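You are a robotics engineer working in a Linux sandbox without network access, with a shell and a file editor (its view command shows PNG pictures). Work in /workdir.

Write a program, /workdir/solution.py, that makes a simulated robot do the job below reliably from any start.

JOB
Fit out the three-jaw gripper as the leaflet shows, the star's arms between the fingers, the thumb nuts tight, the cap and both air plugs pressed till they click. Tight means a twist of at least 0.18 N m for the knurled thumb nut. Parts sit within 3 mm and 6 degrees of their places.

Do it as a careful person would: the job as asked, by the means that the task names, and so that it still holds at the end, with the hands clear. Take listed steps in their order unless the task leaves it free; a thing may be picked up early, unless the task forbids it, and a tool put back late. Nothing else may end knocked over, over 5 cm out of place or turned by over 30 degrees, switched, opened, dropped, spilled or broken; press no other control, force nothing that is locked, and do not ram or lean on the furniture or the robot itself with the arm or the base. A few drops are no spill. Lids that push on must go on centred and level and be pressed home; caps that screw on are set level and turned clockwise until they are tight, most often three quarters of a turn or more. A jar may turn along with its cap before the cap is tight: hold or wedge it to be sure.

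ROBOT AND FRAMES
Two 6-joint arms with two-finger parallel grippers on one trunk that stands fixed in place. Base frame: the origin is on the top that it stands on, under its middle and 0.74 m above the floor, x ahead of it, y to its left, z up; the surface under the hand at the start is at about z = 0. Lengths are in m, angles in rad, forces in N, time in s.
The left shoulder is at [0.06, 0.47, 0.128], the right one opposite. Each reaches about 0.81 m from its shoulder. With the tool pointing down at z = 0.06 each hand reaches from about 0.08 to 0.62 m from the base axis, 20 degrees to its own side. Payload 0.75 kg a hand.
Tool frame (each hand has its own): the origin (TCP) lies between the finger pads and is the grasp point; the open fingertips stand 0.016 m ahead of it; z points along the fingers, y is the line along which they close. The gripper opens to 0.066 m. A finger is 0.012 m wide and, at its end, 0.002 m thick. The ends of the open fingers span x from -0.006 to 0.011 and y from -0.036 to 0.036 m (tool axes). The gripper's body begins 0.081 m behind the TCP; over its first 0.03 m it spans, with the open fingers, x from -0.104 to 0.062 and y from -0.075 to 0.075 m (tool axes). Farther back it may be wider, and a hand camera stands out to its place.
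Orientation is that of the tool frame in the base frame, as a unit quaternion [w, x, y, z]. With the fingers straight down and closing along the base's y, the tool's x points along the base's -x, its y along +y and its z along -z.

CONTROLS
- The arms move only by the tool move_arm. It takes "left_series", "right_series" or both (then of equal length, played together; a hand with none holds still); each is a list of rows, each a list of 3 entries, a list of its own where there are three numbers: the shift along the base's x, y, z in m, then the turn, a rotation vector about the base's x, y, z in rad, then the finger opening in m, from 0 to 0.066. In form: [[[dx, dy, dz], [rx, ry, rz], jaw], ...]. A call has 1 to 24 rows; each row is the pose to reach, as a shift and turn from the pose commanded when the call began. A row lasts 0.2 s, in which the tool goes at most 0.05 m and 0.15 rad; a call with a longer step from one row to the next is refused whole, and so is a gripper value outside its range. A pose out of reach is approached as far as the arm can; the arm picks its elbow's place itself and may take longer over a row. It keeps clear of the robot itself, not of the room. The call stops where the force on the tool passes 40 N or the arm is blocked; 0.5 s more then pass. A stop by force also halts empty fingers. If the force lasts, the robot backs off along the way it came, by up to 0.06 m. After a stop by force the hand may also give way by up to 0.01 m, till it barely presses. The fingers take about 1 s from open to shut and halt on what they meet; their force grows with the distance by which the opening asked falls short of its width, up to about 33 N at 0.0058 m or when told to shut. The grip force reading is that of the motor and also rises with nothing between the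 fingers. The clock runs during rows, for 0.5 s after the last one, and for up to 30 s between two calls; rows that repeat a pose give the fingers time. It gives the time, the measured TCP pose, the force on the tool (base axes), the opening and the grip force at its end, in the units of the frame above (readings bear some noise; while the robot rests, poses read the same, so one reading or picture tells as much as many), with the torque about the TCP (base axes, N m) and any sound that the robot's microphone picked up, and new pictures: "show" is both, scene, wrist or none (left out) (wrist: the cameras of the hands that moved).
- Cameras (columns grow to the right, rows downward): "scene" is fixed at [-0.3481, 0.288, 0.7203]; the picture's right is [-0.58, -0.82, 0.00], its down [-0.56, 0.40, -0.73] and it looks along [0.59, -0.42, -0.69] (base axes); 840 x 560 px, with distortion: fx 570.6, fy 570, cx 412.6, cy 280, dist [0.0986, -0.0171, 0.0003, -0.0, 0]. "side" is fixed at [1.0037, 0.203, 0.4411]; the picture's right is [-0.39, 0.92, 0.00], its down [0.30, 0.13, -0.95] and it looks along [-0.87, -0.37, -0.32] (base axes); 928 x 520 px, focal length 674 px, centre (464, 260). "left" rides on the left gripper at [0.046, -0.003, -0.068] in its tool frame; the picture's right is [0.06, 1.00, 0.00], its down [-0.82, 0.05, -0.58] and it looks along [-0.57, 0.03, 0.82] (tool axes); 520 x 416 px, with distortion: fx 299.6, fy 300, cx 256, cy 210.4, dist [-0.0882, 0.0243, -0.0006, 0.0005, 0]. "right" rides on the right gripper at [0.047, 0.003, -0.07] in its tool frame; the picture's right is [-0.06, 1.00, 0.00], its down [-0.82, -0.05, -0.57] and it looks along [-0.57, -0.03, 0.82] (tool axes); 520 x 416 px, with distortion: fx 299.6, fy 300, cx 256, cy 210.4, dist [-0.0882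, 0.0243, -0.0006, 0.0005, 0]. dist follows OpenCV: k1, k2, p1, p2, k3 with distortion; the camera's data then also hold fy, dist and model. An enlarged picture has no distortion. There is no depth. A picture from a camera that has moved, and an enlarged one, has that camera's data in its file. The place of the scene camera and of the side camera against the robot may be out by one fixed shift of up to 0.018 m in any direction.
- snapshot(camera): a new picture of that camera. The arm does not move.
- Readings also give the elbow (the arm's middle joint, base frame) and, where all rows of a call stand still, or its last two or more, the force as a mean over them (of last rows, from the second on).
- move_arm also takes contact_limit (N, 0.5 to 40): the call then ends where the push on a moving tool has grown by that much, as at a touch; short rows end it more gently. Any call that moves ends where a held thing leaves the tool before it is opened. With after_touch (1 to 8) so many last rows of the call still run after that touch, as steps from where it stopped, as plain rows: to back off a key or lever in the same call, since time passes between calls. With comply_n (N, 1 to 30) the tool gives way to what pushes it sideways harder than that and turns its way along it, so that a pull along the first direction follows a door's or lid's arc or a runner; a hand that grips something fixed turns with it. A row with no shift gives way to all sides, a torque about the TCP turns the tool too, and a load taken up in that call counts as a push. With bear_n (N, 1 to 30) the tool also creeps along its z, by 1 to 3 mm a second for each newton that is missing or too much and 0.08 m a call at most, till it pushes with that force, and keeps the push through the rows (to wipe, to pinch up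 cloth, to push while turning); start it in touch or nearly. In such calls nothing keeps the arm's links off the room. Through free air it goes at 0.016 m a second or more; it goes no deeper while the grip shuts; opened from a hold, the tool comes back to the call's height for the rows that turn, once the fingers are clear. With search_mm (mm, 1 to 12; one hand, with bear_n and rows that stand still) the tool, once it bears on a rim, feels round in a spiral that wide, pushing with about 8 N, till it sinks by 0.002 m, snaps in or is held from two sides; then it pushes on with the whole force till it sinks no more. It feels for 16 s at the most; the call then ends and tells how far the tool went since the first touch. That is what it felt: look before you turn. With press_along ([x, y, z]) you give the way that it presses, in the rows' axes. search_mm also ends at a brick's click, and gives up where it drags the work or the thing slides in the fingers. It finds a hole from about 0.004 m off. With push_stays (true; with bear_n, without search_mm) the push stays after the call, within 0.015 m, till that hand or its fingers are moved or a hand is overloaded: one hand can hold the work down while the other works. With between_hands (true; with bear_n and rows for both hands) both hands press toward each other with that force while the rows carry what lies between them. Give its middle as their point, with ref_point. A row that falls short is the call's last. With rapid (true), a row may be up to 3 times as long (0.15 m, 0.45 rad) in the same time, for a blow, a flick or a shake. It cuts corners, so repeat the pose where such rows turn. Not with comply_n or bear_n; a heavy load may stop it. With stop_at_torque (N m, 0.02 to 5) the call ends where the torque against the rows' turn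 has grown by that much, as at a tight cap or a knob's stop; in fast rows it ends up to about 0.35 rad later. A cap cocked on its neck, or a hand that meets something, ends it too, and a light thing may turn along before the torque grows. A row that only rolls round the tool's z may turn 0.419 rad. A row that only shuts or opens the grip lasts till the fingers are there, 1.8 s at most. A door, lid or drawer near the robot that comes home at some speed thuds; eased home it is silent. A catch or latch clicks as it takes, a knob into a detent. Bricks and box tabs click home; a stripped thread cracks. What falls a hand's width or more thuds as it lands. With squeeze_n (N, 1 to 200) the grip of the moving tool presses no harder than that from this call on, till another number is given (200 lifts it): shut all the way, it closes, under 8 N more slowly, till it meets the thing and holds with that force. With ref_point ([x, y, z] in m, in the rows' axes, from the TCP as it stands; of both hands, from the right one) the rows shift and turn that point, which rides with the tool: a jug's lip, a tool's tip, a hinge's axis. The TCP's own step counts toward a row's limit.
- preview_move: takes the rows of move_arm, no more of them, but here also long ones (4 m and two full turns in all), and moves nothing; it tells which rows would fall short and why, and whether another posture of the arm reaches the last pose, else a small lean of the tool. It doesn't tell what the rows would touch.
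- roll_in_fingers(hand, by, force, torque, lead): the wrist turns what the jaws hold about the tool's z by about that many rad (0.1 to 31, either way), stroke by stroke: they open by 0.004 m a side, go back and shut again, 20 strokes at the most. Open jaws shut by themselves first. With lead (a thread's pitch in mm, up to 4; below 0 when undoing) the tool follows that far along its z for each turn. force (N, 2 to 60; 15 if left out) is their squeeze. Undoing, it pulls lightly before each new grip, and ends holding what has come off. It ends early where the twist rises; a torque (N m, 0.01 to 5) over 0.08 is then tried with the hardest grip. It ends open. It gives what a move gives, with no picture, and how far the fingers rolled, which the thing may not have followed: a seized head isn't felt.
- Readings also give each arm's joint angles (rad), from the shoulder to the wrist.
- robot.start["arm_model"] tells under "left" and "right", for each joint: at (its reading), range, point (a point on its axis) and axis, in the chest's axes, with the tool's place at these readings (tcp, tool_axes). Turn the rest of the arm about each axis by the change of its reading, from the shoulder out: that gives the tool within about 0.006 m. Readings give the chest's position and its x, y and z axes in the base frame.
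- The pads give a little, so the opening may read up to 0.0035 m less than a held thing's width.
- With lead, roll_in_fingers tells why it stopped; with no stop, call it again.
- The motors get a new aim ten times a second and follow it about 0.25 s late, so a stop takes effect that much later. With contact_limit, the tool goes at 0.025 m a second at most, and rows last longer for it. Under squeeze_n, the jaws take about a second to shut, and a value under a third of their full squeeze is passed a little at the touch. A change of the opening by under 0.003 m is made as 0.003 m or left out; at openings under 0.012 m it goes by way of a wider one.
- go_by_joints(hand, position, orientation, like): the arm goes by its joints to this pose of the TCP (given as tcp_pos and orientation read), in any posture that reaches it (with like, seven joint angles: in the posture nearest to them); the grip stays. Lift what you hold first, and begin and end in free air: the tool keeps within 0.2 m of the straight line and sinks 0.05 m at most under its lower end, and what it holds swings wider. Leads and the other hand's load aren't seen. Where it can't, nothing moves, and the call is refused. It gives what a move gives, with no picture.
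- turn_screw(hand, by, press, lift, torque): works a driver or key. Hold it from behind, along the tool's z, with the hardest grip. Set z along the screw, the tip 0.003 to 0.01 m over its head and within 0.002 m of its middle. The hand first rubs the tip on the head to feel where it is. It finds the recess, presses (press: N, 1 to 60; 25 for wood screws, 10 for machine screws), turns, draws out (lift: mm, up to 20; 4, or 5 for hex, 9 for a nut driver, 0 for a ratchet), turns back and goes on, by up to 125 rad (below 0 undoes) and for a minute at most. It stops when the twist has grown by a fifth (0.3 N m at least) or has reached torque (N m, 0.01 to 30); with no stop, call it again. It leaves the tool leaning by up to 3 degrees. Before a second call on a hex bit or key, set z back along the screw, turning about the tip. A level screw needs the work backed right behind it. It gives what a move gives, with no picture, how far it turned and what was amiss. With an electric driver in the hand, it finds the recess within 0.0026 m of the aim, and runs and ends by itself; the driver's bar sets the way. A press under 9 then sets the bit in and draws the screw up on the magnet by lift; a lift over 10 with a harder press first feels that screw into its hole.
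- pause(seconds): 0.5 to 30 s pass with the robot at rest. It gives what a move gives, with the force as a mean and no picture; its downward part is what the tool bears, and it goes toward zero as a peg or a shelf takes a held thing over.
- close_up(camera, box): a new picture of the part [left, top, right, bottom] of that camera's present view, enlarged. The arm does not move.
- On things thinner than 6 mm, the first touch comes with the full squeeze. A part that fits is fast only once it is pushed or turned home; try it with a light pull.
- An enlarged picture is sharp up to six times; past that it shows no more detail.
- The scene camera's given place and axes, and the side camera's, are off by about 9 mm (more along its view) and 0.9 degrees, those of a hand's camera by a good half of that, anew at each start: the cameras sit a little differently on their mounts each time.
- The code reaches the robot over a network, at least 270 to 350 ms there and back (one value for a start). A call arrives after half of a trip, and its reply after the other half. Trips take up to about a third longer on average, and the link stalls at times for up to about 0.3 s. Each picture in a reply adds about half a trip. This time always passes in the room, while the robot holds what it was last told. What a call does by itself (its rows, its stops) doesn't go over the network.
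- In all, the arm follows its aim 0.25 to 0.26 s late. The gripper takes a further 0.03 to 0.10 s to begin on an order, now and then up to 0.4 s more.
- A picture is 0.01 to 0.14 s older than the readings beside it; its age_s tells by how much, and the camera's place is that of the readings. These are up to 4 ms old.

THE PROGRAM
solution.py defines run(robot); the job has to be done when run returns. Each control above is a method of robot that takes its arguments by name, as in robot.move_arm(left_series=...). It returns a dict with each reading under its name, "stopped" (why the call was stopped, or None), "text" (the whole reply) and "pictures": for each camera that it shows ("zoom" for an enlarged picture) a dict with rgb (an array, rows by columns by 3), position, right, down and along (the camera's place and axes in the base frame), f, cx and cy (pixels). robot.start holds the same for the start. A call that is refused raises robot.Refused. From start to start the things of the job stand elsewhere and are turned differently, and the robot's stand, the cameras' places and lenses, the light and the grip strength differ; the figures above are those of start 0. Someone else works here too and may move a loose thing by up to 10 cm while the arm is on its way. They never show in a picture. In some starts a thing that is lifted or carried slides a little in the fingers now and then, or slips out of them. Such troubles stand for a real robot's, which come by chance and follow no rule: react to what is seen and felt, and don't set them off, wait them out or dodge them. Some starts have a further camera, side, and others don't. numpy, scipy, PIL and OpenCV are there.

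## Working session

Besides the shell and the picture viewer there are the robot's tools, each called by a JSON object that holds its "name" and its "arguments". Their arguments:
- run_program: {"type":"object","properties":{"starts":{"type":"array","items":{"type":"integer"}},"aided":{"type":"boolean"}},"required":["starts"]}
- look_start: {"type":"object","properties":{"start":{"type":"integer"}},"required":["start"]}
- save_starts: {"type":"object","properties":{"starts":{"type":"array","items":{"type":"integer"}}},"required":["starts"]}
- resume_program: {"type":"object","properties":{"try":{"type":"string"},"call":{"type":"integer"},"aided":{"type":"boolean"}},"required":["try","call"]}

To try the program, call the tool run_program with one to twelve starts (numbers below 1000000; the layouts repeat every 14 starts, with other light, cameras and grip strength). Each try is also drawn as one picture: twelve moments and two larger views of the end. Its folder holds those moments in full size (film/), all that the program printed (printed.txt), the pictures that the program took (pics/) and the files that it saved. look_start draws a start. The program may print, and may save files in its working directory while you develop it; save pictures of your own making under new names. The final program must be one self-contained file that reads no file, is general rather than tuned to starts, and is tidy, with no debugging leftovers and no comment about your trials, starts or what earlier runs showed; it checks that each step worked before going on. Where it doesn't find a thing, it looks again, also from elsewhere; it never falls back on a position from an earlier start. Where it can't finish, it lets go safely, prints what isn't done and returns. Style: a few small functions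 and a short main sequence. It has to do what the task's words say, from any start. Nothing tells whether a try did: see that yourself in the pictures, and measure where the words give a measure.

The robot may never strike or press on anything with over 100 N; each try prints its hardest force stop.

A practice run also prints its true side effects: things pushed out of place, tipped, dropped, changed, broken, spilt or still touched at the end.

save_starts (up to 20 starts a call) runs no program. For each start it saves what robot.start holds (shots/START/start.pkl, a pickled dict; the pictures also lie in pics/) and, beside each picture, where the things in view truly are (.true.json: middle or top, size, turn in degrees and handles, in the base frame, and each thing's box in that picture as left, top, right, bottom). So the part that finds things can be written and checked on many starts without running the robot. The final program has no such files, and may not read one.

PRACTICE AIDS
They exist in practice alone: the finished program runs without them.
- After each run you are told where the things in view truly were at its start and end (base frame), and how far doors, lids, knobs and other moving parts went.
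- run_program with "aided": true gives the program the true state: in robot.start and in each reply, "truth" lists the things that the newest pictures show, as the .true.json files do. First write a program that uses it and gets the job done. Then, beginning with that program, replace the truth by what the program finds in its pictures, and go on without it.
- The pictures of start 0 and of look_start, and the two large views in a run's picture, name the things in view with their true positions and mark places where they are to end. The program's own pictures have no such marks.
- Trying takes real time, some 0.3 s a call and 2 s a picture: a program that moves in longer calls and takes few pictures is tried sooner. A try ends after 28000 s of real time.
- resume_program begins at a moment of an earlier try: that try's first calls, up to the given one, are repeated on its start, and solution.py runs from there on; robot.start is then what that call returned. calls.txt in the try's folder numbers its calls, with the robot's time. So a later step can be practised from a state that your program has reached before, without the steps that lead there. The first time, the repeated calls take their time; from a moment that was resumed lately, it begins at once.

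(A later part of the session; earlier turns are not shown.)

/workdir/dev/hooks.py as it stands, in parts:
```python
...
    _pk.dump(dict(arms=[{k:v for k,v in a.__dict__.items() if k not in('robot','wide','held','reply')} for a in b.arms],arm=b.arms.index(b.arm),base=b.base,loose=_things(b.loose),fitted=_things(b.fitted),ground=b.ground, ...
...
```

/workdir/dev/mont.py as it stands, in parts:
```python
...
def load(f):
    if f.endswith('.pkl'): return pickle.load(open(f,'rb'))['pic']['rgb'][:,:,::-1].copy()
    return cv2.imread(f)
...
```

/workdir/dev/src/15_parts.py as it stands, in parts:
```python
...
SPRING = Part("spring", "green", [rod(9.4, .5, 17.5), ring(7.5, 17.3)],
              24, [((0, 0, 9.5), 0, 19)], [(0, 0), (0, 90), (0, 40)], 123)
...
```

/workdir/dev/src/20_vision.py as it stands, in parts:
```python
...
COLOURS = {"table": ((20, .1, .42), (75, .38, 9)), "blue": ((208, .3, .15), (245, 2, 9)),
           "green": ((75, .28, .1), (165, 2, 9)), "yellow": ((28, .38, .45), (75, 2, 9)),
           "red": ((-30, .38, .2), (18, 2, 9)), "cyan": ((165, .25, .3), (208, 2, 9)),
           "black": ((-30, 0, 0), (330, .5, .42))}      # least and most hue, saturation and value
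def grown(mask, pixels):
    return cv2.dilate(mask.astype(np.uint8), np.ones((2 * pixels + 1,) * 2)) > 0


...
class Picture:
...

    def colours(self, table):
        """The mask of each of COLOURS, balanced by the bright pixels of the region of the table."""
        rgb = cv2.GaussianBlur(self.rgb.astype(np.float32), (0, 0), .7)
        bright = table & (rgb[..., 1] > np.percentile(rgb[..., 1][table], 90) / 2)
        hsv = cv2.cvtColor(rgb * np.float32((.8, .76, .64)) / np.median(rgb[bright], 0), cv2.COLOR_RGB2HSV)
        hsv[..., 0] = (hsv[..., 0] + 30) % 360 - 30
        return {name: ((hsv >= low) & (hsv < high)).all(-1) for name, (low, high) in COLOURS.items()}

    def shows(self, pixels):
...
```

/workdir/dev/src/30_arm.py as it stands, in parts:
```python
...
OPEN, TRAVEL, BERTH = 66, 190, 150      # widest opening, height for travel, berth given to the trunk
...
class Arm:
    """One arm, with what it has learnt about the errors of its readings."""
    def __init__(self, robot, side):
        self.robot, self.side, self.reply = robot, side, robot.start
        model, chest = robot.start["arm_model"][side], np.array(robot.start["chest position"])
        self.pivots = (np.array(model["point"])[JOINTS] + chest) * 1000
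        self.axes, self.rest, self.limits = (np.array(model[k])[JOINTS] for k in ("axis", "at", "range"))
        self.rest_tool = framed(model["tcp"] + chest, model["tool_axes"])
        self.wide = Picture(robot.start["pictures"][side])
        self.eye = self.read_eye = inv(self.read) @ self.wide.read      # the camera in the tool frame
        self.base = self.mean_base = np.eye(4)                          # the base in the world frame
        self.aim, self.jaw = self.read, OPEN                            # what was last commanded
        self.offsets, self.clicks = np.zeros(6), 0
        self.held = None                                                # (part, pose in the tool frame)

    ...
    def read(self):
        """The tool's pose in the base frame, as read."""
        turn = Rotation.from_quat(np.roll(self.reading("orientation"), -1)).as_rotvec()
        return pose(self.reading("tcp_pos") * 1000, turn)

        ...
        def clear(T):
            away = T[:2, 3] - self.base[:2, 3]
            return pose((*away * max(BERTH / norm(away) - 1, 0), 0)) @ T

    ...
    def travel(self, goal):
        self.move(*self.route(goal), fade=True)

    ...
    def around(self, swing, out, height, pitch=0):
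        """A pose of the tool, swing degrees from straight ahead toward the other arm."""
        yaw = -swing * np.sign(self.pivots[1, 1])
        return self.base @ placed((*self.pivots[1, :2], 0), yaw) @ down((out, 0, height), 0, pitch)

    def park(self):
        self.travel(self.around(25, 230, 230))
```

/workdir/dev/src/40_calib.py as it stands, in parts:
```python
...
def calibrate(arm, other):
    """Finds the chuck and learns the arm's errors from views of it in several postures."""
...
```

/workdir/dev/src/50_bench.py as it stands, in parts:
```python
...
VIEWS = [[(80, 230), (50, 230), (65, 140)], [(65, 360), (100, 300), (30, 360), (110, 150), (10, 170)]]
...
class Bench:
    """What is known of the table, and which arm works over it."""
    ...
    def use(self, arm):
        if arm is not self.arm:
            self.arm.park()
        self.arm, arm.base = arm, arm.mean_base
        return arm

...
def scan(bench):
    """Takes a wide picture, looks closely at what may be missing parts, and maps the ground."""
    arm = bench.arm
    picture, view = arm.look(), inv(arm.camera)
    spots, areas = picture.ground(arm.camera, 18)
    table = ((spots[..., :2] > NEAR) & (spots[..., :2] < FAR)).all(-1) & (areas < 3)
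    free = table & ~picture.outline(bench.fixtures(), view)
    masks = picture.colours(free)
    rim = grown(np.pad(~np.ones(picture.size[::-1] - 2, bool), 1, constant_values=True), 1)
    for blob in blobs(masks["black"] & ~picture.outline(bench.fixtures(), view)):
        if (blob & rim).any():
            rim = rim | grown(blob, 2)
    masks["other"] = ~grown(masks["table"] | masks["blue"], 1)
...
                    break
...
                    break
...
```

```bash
    free &= ~picture.outline([thing.body for thing in bench.loose], view)
    for part in (STAR, SPRING, CAP, FINGER, PLUG, NUT):
        for blob in blobs(grown(masks[part.colour], 1) & free & ~rim)[:8]:
            while bench.missing(part) and .04 < areas[blob & free].sum() / part.size ** 2 < 3:
                if (grown(blob, 1) & rim).any():
                    break
                thing = recognise(bench, part, spots[blob & free].mean(0), 6)
                if not thing or any(norm(thing.middle - other.middle) < 12 for other in bench.loose):
                    break
                bench.loose.append(thing)
                free &= ~picture.outline([thing.body], view)
    heights = np.where(masks["table"], 0, np.where(masks["other"], 20, 9)).astype(np.float32)
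    heights[~free | rim] = np.nan
    cells = apply(view, CELLS)
    seen = cv2.remap(heights, picture.project(cells).astype(np.float32), None, cv2.INTER_NEAREST,
                     borderValue=np.nan)
    np.copyto(bench.ground, seen, where=np.isfinite(seen) & (cells[..., 2] > 0))


def survey(bench):
    """Looks over the table, from more and more places, until no part is missing."""
    for views in VIEWS:
        for arm in sorted(bench.arms, key=lambda arm: arm is not bench.arm):
            for swing, out in views:
                if not any(bench.missing(part) for part, _ in STEPS):
                    return
                bench.use(arm).jaw = OPEN
                arm.travel(arm.around(swing, out, 305))
                scan(bench)


E
cat > dev/src/60_plan.py <<'E'
# ---------------------------------------------------------------- planning

def obstacles(bench, skip=None):
    """Points that the hand must not meet, and points that it had better keep away from."""
    covered = bench.ground > 0
    hard = [apply(T, cloud(model)) for model, T in bench.fixtures()]
    soft = [apply(thing.pose, thing.part.points) for thing in bench.loose if thing is not skip]
    ground = np.c_[CELLS[covered][:, :2], bench.ground[covered]]
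    return np.concatenate(hard), np.concatenate([ground, *soft, *bench.bumps])


def room(solids, tool, points):
    """How far the solids of a hand stay from these points, up to 30 mm."""
    local = apply(inv(tool), points)
    local = local[(abs(local) < (135, 105, 230)).all(1) & (local[:, 2] < 46)]
    return min(solid.outside(local).max(1).min(initial=30) for solid in solids)


def effort(arm, tool, width, hard, soft):
    """What speaks against holding something that wide at a pose: infinite where it cannot be done."""
    tilt, solids = 180 - lean(tool), fingers(width + 10) + HAND
    corners = apply(tool, np.concatenate([solid.corners for solid in solids]))
    if tilt > 52 or corners[:, 2].min() < .5:
        return np.inf
    clear = room(solids, tool, hard)
    joints = arm.solve(tool) if clear > 1 else None
    if joints is None or arm.solve(raised(tool, 70)) is None:
        return np.inf
    crowded = min(clear, room(solids, tool, soft))
    leaflet = max(0, (NEAR[0] + 30 - corners[:, 2] / 2 - corners[:, 0]).max())
    reach = norm(apply(tool, (0, 0, -200)) - arm.shoulder)
    return ((tilt / 20) ** 2 + abs(joints[5]) * .7 + (reach / 540) ** 12 + (200 / reach) ** 6
            + 30 / (max(crowded, 0) + 2) + 3 * max(-crowded, 0) + leaflet / 8)


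def choices(arm, places, grip, width):
    """The (pose, obstacles, thing) places at which a grip can be held, each after its effort, best first."""
    rated = [(effort(arm, T @ grip, width, *around), T, thing) for T, around, thing in places]
    return sorted((one for one in rated if one[0] < np.inf), key=lambda one: one[0])


def plan(bench, things, targets):
    """The best way to bring one of some like things to one of the targets, or None.

    Gives the arm, the grip, its width, the thing, the pose by which it is taken and the target.
    """
    part, ways = things[0].part, []
    sources = [(thing.pose @ twin, around, thing) for thing in things
               for around in [obstacles(bench, thing)] for twin in part.twins]
    around = obstacles(bench)
    for arm in bench.arms:
        for grip, width in part.grips:
            takes = choices(arm, sources, grip, width)
            puts = takes and choices(arm, [(T, around, None) for T in targets], grip, width)
            ways.append((arm, grip, width, takes, puts))
    for _ in range(40):
        ways = [way for way in ways if way[3] and way[4]]
        if not ways:
            break
        arm, grip, width, takes, puts = min(ways, key=lambda way: way[3][0][0] + way[4][0][0])
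        refused = next((some for some in (puts, takes) if not bench.use(arm).allows(some[0][1] @ grip)), None)
        if refused is None:
            return arm, grip, width, takes[0][2], takes[0][1], puts[0][1]
        del refused[0]
    return None


def free_places(bench, part, rest):
    """Poses in which a part can be put down on bare table, as near to both arms as may be."""
    bare = 4 * cv2.distanceTransform(np.pad(bench.ground == 0, 1).astype(np.uint8), cv2.DIST_L2, 3)[1:-1, 1:-1]
    spots, places = CELLS[bare > part.size / 2 + 18] * (1, 1, 0), []
    for thing in bench.loose:
        spots = spots[norm(spots - thing.middle, axis=1) > (part.size + thing.part.size) / 2 + 25]
    while len(spots) and len(places) < 4 * 18:
        spot = spots[np.max([norm(spots - arm.shoulder, axis=1) for arm in bench.arms], 0).argmin()]
        places += [pose(spot) @ part.lying(rest, yaw) for yaw in range(0, 360, 20)]
        spots = spots[norm(spots - spot, axis=1) > 80]
    return places


E
cat > dev/src/70_work.py <<'E'
# ---------------------------------------------------------------- handling

def sight(arm, part, guesses, span, doubt, others=(), axes=None):
    """A part's pose in the world from a close-up, given rough poses, and how well it matches."""
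    picture, view = arm.look(apply(guesses[0], part.middle), part.size + 2 * span), inv(arm.camera)
    axes, covers = view if axes is None else view @ axes, arm.covers(others)
    found = search(picture, part.model, [view @ T for T in guesses], grid(axes, span, 1), .8)
    T, match = best(fit(picture, part.model, T, doubt, 2.5, covers, axes) for T in [view @ guesses[0]] + found)
    return arm.camera @ T, match


def inspect(arm):
    """Finds how the held part sits in the fingers."""
    part, held = arm.held
    if arm.gap < 5:
        raise Failed(f"the {part.name} slipped out")
    guesses = [arm.tool @ placed(PAD, 0, pitch) @ pose(-PAD) @ held for pitch in (0, -12, 12, -25, 25)]
    T, match = sight(arm, part, guesses, 5, (2, 1, 2, 2, 5, 2), axes=arm.tool)
    if match > .25:
        arm.held = part, inv(arm.tool) @ T


def trim(bench, at):
    """Makes the world agree with the chuck as the hand sees it now near a point."""
    arm = bench.arm
    picture = arm.look(at, 110)
    others = bench.fixtures()[2:] + [(part.model, arm.tool @ T) for part, T in filter(None, [arm.held])]
    T, match = fit(picture, CHUCK, inv(arm.camera), (3, 3, 3, .3, .3, .3), 3, arm.covers(others))
    if match > .3:
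        arm.base = inv(arm.camera @ T) @ arm.base


def pick(bench, arm, grip, width, thing, T):
    """Takes a thing that was last seen at T."""
    part = thing.part
    bench.use(arm).jaw = width + 16
    arm.travel(T @ grip @ pose((0, 0, -55)))
    bench.loose.remove(thing)
    seen = recognise(bench, part, thing.middle, apply(T, part.points)[:, 2].min(), T)
    if seen is None:
        raise Failed(f"the {part.name} is no longer there")
    now = min((seen.pose @ twin for twin in part.twins), key=lambda now: angle(now, T))
    if angle(now, T) > 15 or norm(seen.middle - thing.middle) > 15:
        bench.loose.append(seen)
        return False
    tool = now @ grip
    arm.move(tool @ pose((0, 0, -22)))
    arm.settle(tool @ pose((0, 0, -22)), 2.5, 3)
    arm.move(tool @ pose((0, 0, -5)), step=6)
    arm.settle(tool, 1.2)
    if arm.tool[2, 3] > tool[2, 3] + 3.5:
        bench.bumps.append(apply(arm.tool, [(3, side * (arm.gap + 1) / 2, 14) for side in (1, -1)]))
        raise Failed(f"the fingers met something beside the {part.name}")
    arm.ease()
    arm.grip(0)
    if not -4.5 < arm.gap - width < 3.5:
        raise Failed(f"the fingers did not close well on the {part.name}")
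    arm.held = part, inv(arm.tool) @ now
    arm.rise(40)
    inspect(arm)
    return True


def let_go(arm):
    """Opens the fingers a little and leaves upward."""
    arm.ease()
    arm.held = None
    arm.grip(min(arm.gap + 18, OPEN))
    arm.rise(45)


def set_down(bench, target):
    """Puts the held part on the table."""
    arm = bench.arm
    part, tool = arm.held[0], target @ inv(arm.held[1])
    arm.travel(raised(tool, 25))
    inspect(arm)
    tool = target @ inv(arm.held[1])
    arm.move(raised(tool, 6), step=6)
    arm.settle(raised(tool, -2), 1.5)
    bench.loose.append(Thing(part, arm.tool @ arm.held[1]))
    let_go(arm)


def steer(arm, goal, sink, slack):
    """A step down that also draws the held part to within slack of the upright line through its goal."""
    T = arm.tool @ arm.held[1]
    miss = twist(goal, T)
    shift = .6 * miss[:2] * max(1 - slack / (norm(miss[:2]) + 1e-6), 0)
    arm.move(pose(T[:3, 3] + (*shift, -sink), .6 * miss[3:]) @ pose(-T[:3, 3]) @ arm.tool)


def lower(arm, goal):
    """Brings the held part down into its place. Tells whether it got there, and clicked if it has to."""
    part, clicks, waits = arm.held[0], arm.clicks, 0
    for _ in range(50):
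        at = (arm.tool @ arm.held[1])[:3, 3]
        over, home = at[2] - part.entry, at[2] < goal[2, 3] + (5 if part.push else 2.5)
        if part.push and arm.clicks > clicks:
            return True
        if arm.push > ((part.push or 8) if home else TOUCH):
            return home and not part.push
        if arm.gap < 5:
            break
        wait = 0 < over < 5 and norm(at[:2] - goal[:2, 3]) > .6 and waits < 8
        waits += wait
        steer(arm, goal, .3 if wait else 5 if over > 10 else 2.5 if over > -3 else 3.5, .6 * (over < -3))
    return False


def insert(bench, goal):
    """Fits the held part to the chuck, and lets go of it."""
    arm, part = bench.arm, bench.arm.held[0]
    mouth = np.r_[goal[:2, 3], part.entry]
    arm.travel(raised(goal, part.entry + 38 - goal[2, 3]) @ inv(arm.held[1]))
    arm.move(raised(goal, part.entry + 22 - goal[2, 3]) @ inv(arm.held[1]))
    for aside in (0, 0, 1.2, -1.2):
        inspect(arm)
        trim(bench, mouth)
        if lower(arm, pose(arm.tool[:3, 0] * (aside, aside, 0)) @ goal):
            return let_go(arm)
        arm.ease()
        arm.rise(part.entry + 18 - (arm.tool @ arm.held[1])[2, 3])
    raise Failed(f"the {part.name} does not go in")


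def check(bench, part, goal):
    """Looks whether a part sits in its place."""
    T, match = sight(bench.arm, part, [goal], 4, (3, 3, 4, 3, 3, 5), bench.fixtures())
    turned = lean(T) if len(part.twins) > 3 else angle(T, goal)
    if match < .2:
        raise Failed(f"the {part.name} is not seen in its place")
    if match > .35 and (norm(T[:3, 3] - goal[:3, 3]) > 3.5 or turned > 5):
        bench.loose.append(Thing(part, T))
        raise Failed(f"the {part.name} does not sit well")


def free_hand(bench):
    """After a failure: puts down what the hand holds, and forgets what may have been disturbed."""
    arm = bench.arm
    if arm.held and arm.gap > 5:
        part, held = arm.held
        for rest in part.rests:
            places = [(T, obstacles(bench), None) for T in free_places(bench, part, rest)]
            for _, target, _ in choices(arm, places, inv(held), round(arm.gap))[:1]:
                return set_down(bench, target)
    bench.forget(arm.tool[:3, 3], 200)
    let_go(arm)


def bring(bench, part, goal):
    """One go at a step: fits a part, or moves it to where that can be done. Tells whether it is fitted."""
    if bench.missing(part):
        survey(bench)
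    things = [thing for thing in bench.loose if thing.part is part]
    if not things:
        raise Failed(f"no {part.name} was found")
    way = plan(bench, things, [goal @ twin for twin in part.twins])
    if way:
        if not pick(bench, *way[:-1]):
            return False
        insert(bench, way[-1])
        check(bench, part, way[-1])
        return True
    for rest in part.rests:
        way = plan(bench, things, free_places(bench, part, rest))
        if way:
            if pick(bench, *way[:-1]):
                set_down(bench, way[-1])
            return False
    raise Failed(f"no hand can take the {part.name}")


E
cat > dev/src/80_screw.py <<'E'
# ---------------------------------------------------------------- screwing

TIGHT = .32     # the reading of the wrist's torque, friction included, at which a nut is well tight


def take_stand(bench, nut):
    """Brings a hand down round a nut. Gives its pose there, and how far it can roll back and forth."""
    around, at = obstacles(bench), nut[:3, 3] + (0, 0, 35)
    stands = [(effort(arm, T, 26, *around), arm, T) for arm in bench.arms
              for T in [down(at, yaw) for yaw in range(0, 360, 15)]]
    for cost, arm, tool in sorted(stands, key=lambda one: one[0])[:16]:
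        if cost < np.inf and bench.use(arm).allows(tool):
            break
    else:
        raise Failed("no hand can reach the nut")
    arm.jaw = 40
    arm.travel(raised(tool, 40))
    trim(bench, nut[:3, 3])
    arm.settle(raised(tool, 22), 2, 3)
    arm.move(raised(tool, 5), step=6)
    arm.settle(tool, 1.2)
    ends, wrist = [], arm.joints[5]
    for way in (-1, 1):
        turns = [pose(turn=(0, 0, way * turn)) for turn in np.arange(.2, 3, .2)]
        own = [effort(arm, tool @ turn, 26, *around) < np.inf and abs(wrist - way * .2 * k) < 2.9
               for k, turn in enumerate(turns, 1)]
        clear = min((own + [False]).index(False), arm.clear_rows([arm.aim @ turn for turn in turns]))
        ends.append(way * .2 * clear)
    return tool, wrist, ends


def tighten(arm):
    """Turns the held nut on in small steps. Tells whether it has become tight."""
    for _ in range(8):
        arm.roll(.045, 1)
        if arm.reading("wrist_torque")[2] > TIGHT:
            arm.roll(-.04, 1)
            return True
    return False


def screw(bench, nut):
    """Screws down a nut that rests on its stud, stroke by stroke, until it is tight at this pose."""
    tool, wrist, (back, forth) = take_stand(bench, nut)
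    arm, turned, stopped = bench.arm, 0, None
    if forth - back < .5:
        raise Failed("there is no room to turn the nut")
    while turned < (THREAD + 3) * 2 * np.pi:
        arm.roll(back - (wrist - arm.joints[5]), .4)
        arm.settle(tool @ pose(turn=(0, 0, back)), 1.5, 3)
        arm.grip(0)
        if not 20 < arm.gap < 29:
            raise Failed("the nut is not on its stud")
        if stopped and tighten(arm):
            return let_go(arm)
        if not turned:
            arm.follow([raised(arm.aim, -3)])
        slow = turned + forth - back > (THREAD - .5) * 2 * np.pi
        stopped = arm.roll(forth - (wrist - arm.joints[5]), .12 if slow else .3, stop_at_torque=.2)
        turned += max(wrist - arm.joints[5] - back, .5)
        arm.grip(40)
    raise Failed("the nut does not become tight")


E
cat > dev/src/90_main.py <<'E'
# ---------------------------------------------------------------- the job

def do_step(bench, part, goal):
    """Fits one part, with several goes at it."""
    for _ in range(10):
        try:
            if bring(bench, part, goal):
                if part is NUT:
                    goal = raised(goal, -THREAD)
                    screw(bench, goal)
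                    check(bench, part, goal)
                return bench.fitted.append(Thing(part, goal))
        except Failed as failure:
            print(f"Trying again: {failure}.")
            free_hand(bench)
    raise Failed(f"the {part.name} could not be fitted")


def run(robot):
    left, right = arms = Arm(robot, "left"), Arm(robot, "right")
    right.park()
    calibrate(left, None)
    left.park()
    calibrate(right, left)
    bench = Bench(arms)
    try:
        for part, goal in STEPS:
            do_step(bench, part, goal)
    except Failed as failure:
        print(f"Stopped: {failure}. Not done:", ", ".join(part.name for part, _ in STEPS[len(bench.fitted):]))
    bench.arm.park()
E
cat > dev/hooks.py <<'E'

# ======== dev hooks
import pickle as _pk, time as _tm, traceback as _tb, os as _os
np.set_printoptions(precision=2, suppress=True, linewidth=220)
_O = open('out.txt', 'w'); _N = [0, 0]; _T0=_tm.time()
def out(*a): print(_N[0], *a, file=_O, flush=True)
_R = open('raw.pkl', 'wb'); _call0 = Arm.call
PARTS={p.name:p for p in (SPRING,STAR,CAP,FINGER,NUT,PLUG)}
START=int(_os.getcwd().split('start')[-1]); _B=[None]
def _things(l): return [(t.part.name,t.pose) for t in l]
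def _call(self, control, **k):
    r = _call0(self, control, **k); _N[0] += 1
    _pk.dump((_N[0], self.side, control, k, {a: b for a, b in r.items() if a not in ('pictures',)}), _R); _R.flush()
    for c, p in r.get('pictures', {}).items():
        b=_B[0]
        _pk.dump(dict(pic=p, side=self.side, tool=self.tool, eye=self.eye, gap=self.gap, base=self.base, held=None if self.held is None else (self.held[0].name, self.held[1]), truth=r.get('truth'), bench=b and dict(base=b.base,loose=_things(b.loose),fitted=_things(b.fitted))), open(f'p{_N[0]:04d}.pkl', 'wb'))
    if control=='preview_move' and 'every row' not in r['text']: out('   ? ',r['text'][:150])
    if control not in ('snapshot', 'close_up', 'preview_move'):
        extra = [l for l in r['text'].split('\n') if not l.startswith(('left_', 'right_', 'chest', 'time', 'left joints', 'right joints', 'stops so far', 'stopped'))]
        T = self.tool
        out('   .', self.side[0], len(k[self.side+'_series']), 't%.0f' % r['time'], T[:3, 3].round(1), np.degrees(T[:2, 2]).round(1), 'F', self.reading('contact_force'), 'tz%.2f'%self.reading('wrist_torque')[2], 'w%.0f'%np.degrees(self.joints[5]), 'gap %.1f' % self.gap, (r['stopped'] or '')[:70], ' | '.join(extra)[:170])
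    return r
Arm.call = _call
_fit0 = fit; _F = open('fits.pkl', 'wb'); _M=[]
def fit(picture, model, guess, doubt, reach, covers=(), axes=None):
    T, m = _fit0(picture, model, guess, doubt, reach, covers, axes); _M.append(round(float(m),2))
    _pk.dump((_N[0], next((n for n, p in PARTS.items() if p.model is model), 'chuck' if model is CHUCK else 'other'), guess, T, m), _F); _F.flush()
    return T, m
def _wrap(name,before=None,after=None):
    f=globals()[name]
    def g(*a,**k):
        s=before(*a,**k) if before else None; _M.clear()
        r=f(*a,**k)
        if after: after(s,r,*a,**k)
        return r
    globals()[name]=g
def _d(T,O): return twist(T,O)[:3].round(1), np.degrees(twist(T,O)[3:]).round(1)
def _ps(T): return f'{T[:3,3].round(1)} lean {lean(T):.0f} yaw {heading(T[:,0]):.0f}'
_wrap('recognise',None,lambda s,r,b,p,at,fl,e=None: out('RECOG',p.name,at.round(),r and _ps(r.pose),_M,'' if e is None or not r else _d(r.pose,e)))
_wrap('inspect',lambda a:a.held[1],lambda s,r,a: out('inspect',max(_M),a.held[1][:3,3].round(1),*_d(a.held[1],s)))
_wrap('trim',lambda b,at:b.arm.base,lambda s,r,b,at: out('trim',_M,(apply(b.arm.base@inv(s),at)-at).round(1),_d(b.arm.base,s)[1]))
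_wrap('steer',None,lambda s,r,a,g,*_: out('at',*_d(a.tool@a.held[1],g)))
_wrap('lower',None,lambda s,r,a,g: out('LOWER',a.held[0].name,r))
_wrap('sight',None,lambda s,r,a,p,g,*x,**k: a.held or out('SIGHT',p.name,round(r[1],2),*_d(r[0],g[0])))
_wrap('plan',lambda *a:_tm.process_time(),lambda s,r,b,t,g: out('PLAN',t[0].part.name,'cpu %.0f'%(_tm.process_time()-s),r and (r[0].side,'tilt %.0f/%.0f'%(180-lean(r[4]@r[1]),180-lean(r[5]@r[1])),'from',_ps(r[4]),'to',_ps(r[5]))))
_wrap('take_stand',None,lambda s,r,b,n: out('STAND',b.arm.side,np.degrees([r[1],*r[2]]).round()))
_wrap('tighten',None,lambda s,r,a: out('TIGHTEN',r))
_wrap('scan',None,lambda s,r,b: (out('SCAN',[t.part.name for t in b.loose]),np.save('ground.npy',b.ground)))
def _step(b,p,g):
    _B[0]=b; out('STEP',p.name,g[:3,3].round(),'wall %.0f cpu %.0f'%(_tm.time()-_T0,_tm.process_time()))
    _pk.dump(dict(arms=[{k:v for k,v in a.__dict__.items() if k not in('robot','wide','held','reply')} for a in b.arms],arm=b.arms.index(b.arm),base=b.base,loose=_things(b.loose),fitted=_things(b.fitted),ground=b.ground,n=_N[0]),open(f'ck_{len(b.fitted)}.pkl','wb'))
_wrap('do_step',_step)
_print=print
def print(*a,**k):
    if 'file' not in k: out('PRINT',*a)
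    _print(*a,**k)
def restore(robot,f):
    st=_pk.load(open(f,'rb')); now=robot.start; s0=_pk.load(open(f'/workdir/shots/{START}/start.pkl','rb'))
    robot.start=s0; arms=[Arm(robot,'left'),Arm(robot,'right')]; robot.start=now
    for a,d in zip(arms,st['arms']): a.__dict__.update(d); a.reply={**s0,**now}
    b=Bench(arms); b.arm=arms[st['arm']]; b.base=st['base']; b.ground=st['ground']; _B[0]=b
    b.loose,b.fitted=([Thing(PARTS[n],T) for n,T in st[k]] for k in ('loose','fitted'))
    return b
_run0=run
def run(robot):
    try: (globals().get('experiment') or _run0)(robot)
    except Exception: out('CRASH',_tb.format_exc()); raise
    finally: out('END wall %.0f cpu %.0f'%(_tm.time()-_T0,_tm.process_time()))
E
grep -n "covers()" dev/src/40_calib.py; cat > dev/t17.py <<'E'
from t12 import *
# offline: scan + plan on saved survey pictures (close-ups emulated by cropping)
class Rb: Refused=RuntimeError
class FA(Arm):
    def set(s,d): s.d=d
    tool=property(lambda s:s.d['tool']); gap=property(lambda s:66.)
    def look(s,at=None,span=None):
        P=s.d['P']
        if at is None: return P
        c=apply(inv(s.camera),at); half=max(span*300/c[2]/416,.17)*P.size/2; m=np.clip(P.project(c),half,P.size-half); k=260/half[0]
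        q=(np.stack(np.meshgrid(np.arange(520),np.arange(416)),-1)-(260,208))/k/300+(m-P.centre)/300
        rgb=cv2.remap(P.rgb,P.project(np.dstack([q,np.ones(q.shape[:2])])*10).astype(np.float32),None,cv2.INTER_CUBIC)
        cc=np.array((260,208))-(m-P.centre)*k; s.n+=1
        return Picture({**s.d['pic'],'rgb':rgb,'f':300*k,'fy':300*k,'cx':cc[0],'cy':cc[1],'dist':np.zeros(5)})
    def allows(s,g): return True
    def park(s): pass
def bench_of(run):
    S=int(run.split('start')[-1]); r=Rb(); r.start=pickle.load(open(f'shots/{S}/start.pkl','rb')); st=pickle.load(open(run+'/ck_cal.pkl','rb'))
    arms=[FA(r,'left'),FA(r,'right')]
    for a,d in zip(arms,st['arms']): a.__dict__.update(d); a.n=0
    b=Bench(arms)
    for rr,d in surveys():
        if rr==run:
            a=arms[d['side']=='right']; a.set(d); b.arm=a; scan(b)
    return b
if __name__=='__main__':
  for run in sys.argv[1:]:
    t=time.time(); b=bench_of(run); print(run,'looks',[a.n for a in b.arms],'%.0fs'%(time.time()-t))
    for th in b.loose: print('  ',th.part.name,apply(inv(b.base),th.middle).round(),'lean %.0f'%lean(th.pose))
    g=b.ground; cv2.imwrite('tmp/a.png',cv2.resize(np.where(np.isnan(g),0,255-g*8).astype(np.uint8),None,fx=3,fy=3,interpolation=0))
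    for part,goal in STEPS:
        t=time.time(); th=[x for x in b.loose if x.part is part]
        w=th and plan(b,th,[goal@tw for tw in part.twins])
        print(part.name,goal[:3,3].round(),'%.1fs'%(time.time()-t),w and (w[0].side,round(180-lean(w[4]@w[1])),round(180-lean(w[5]@w[1])),np.degrees([w[0].solve(w[k]@w[1])[5] for k in (4,5)]).round()))
        if w: b.loose.remove(w[3])
        b.fitted.append(Thing(part,goal))
E
python3 dev/t17.py runs/009_start13
```

```text
18:    T, _ = best(fit(picture, CHUCK, T, (30, 30, 15, 5, 5, 5), 10, arm.covers()) for T in found)
19:    T, match = best(fit(picture, CHUCK, T @ placed(yaw=yaw), (30, 30, 15, 5, 5, 5), 3, arm.covers())
runs/009_start13 looks [23, 1] 22s
   spring [253. 207.   1.] lean 0
   cap [201. 220.   6.] lean 180
   plug [  2. 156.  26.] lean 5
   nut [126. 204.  19.] lean 21
   finger [ 58. 109.  16.] lean 149
   finger [20. 75. 16.] lean 146
   finger [ 20. 195.   9.] lean 167
   nut [ 21. 214.  20.] lean 98
   nut [143. 255.  19.] lean 18
   star [ 153. -192.    5.] lean 0
spring [ 0.  0. 82.] 0.0s None
star [  0.   0. 100.] 0.7s ('right', 0, 0, array([-43.,  20.]))
cap [  0.   0. 112.] 0.0s None
finger [35. 60. 90.] 0.4s None
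finger [-69.   0.  90.] 0.5s None
finger [ 35. -60.  90.] 0.4s None
nut [ 35.  60. 108.] 6.0s ('left', 11, 10, array([ 25., -14.]))
nut [-69.   0. 108.] 3.9s ('left', 16, 10, array([-7., 83.]))
nut [ 35. -60. 108.] 1.3s ('left', 48, 50, array([-150., -112.]))
plug [ 76. -20.  59.] 3.3s ('left', 5, 0, array([-14.,  73.]))
plug [76. 20. 59.] 0.0s []
```

```bash
cd /workdir && python3 - <<'E'
def sub(f,a,b):
    s=open(f).read(); assert s.count(a)==1,(f,a,s.count(a)); open(f,'w').write(s.replace(a,b))
f='dev/hooks.py'
sub(f,"s0=_pk.load(open(f'/workdir/shots/{START}/start.pkl','rb'))","s0=st['start']")
sub(f,"ground=b.ground,n=_N[0])","ground=b.ground,n=_N[0],start=_S[0])")
sub(f,"    try: (globals()","    _S.append(robot.start)\n    try: (globals()")
sub(f,"_B=[None]","_B=[None]; _S=[]")
sub(f,"    robot.start=s0; arms","    _S[0]=s0; robot.start=s0; arms")
f='dev/src/20_vision.py'
sub(f,'''    def colours(self, table):
        """The mask of each of COLOURS, balanced by the bright pixels of the region of the table."""
        rgb = cv2.GaussianBlur(self.rgb.astype(np.float32), (0, 0), .7)
        bright = table & (rgb[..., 1] > np.percentile(rgb[..., 1][table], 90) / 2)
        hsv = cv2.cvtColor(rgb * np.float32((.8, .76, .64)) / np.median(rgb[bright], 0), cv2.COLOR_RGB2HSV)
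        hsv[..., 0] = (hsv[..., 0] + 30) % 360 - 30
        return {name: ((hsv >= low) & (hsv < high)).all(-1) for name, (low, high) in COLOURS.items()}
''','''    def colours(self, table):
        """The mask of each of COLOURS, and of all that is neither table nor blue, given the table's colour."""
        rgb = cv2.GaussianBlur(np.float32(self.rgb / table * (.8, .76, .64)), (0, 0), .7)
        hsv = cv2.cvtColor(rgb, cv2.COLOR_RGB2HSV)
        hsv[..., 0] = (hsv[..., 0] + 30) % 360 - 30
        masks = {name: ((hsv >= low) & (hsv < high)).all(-1) for name, (low, high) in COLOURS.items()}
        return {**masks, "other": ~grown(masks["table"] | masks["blue"], 1)}
''')
f='dev/src/50_bench.py'
sub(f,'''    masks = picture.colours(free)
''','''    shades = picture.rgb[free]
    arm.table = np.median(shades[shades[:, 1] > np.percentile(shades[:, 1], 90) / 2], 0)
    masks = picture.colours(arm.table)
''')
sub(f,'''    masks["other"] = ~grown(masks["table"] | masks["blue"], 1)
''','')
f='dev/src/30_arm.py'
sub(f,'''        self.held = None     ''','''        self.table = None                                               # the table's colour to its camera
        self.held = None     ''')
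sub('dev/hooks.py',"truth=r.get('truth'),","truth=r.get('truth'), table=self.table,")
E
cat > dev/e9.py <<'E'

def experiment(robot):
    global recognise
    left, right = arms = Arm(robot, "left"), Arm(robot, "right")
    right.park(); calibrate(left, None); left.park(); calibrate(right, left)
    bench = Bench(arms); _step(bench,SPRING,np.eye(4)); Bench.missing=lambda s,p:True
    r0=recognise
    def recognise(b,p,at,fl,e=None):
        _M.clear(); t=r0(b,p,at,fl,e); m=max(_M)
        _pk.dump((p.name,at),open(f'r{_N[0]:04d}.pkl','wb'))
        return t if m>.45 else None
    for arm in (right,left):
        for swing,o in VIEWS[0]+VIEWS[1][:1]:
            bench.use(arm).jaw=OPEN; arm.travel(arm.around(swing,o,305)); scan(bench)
    _step(bench,SPRING,np.eye(4))
E
dev/build.sh dev/e9.py
```

```text
(no output)
```

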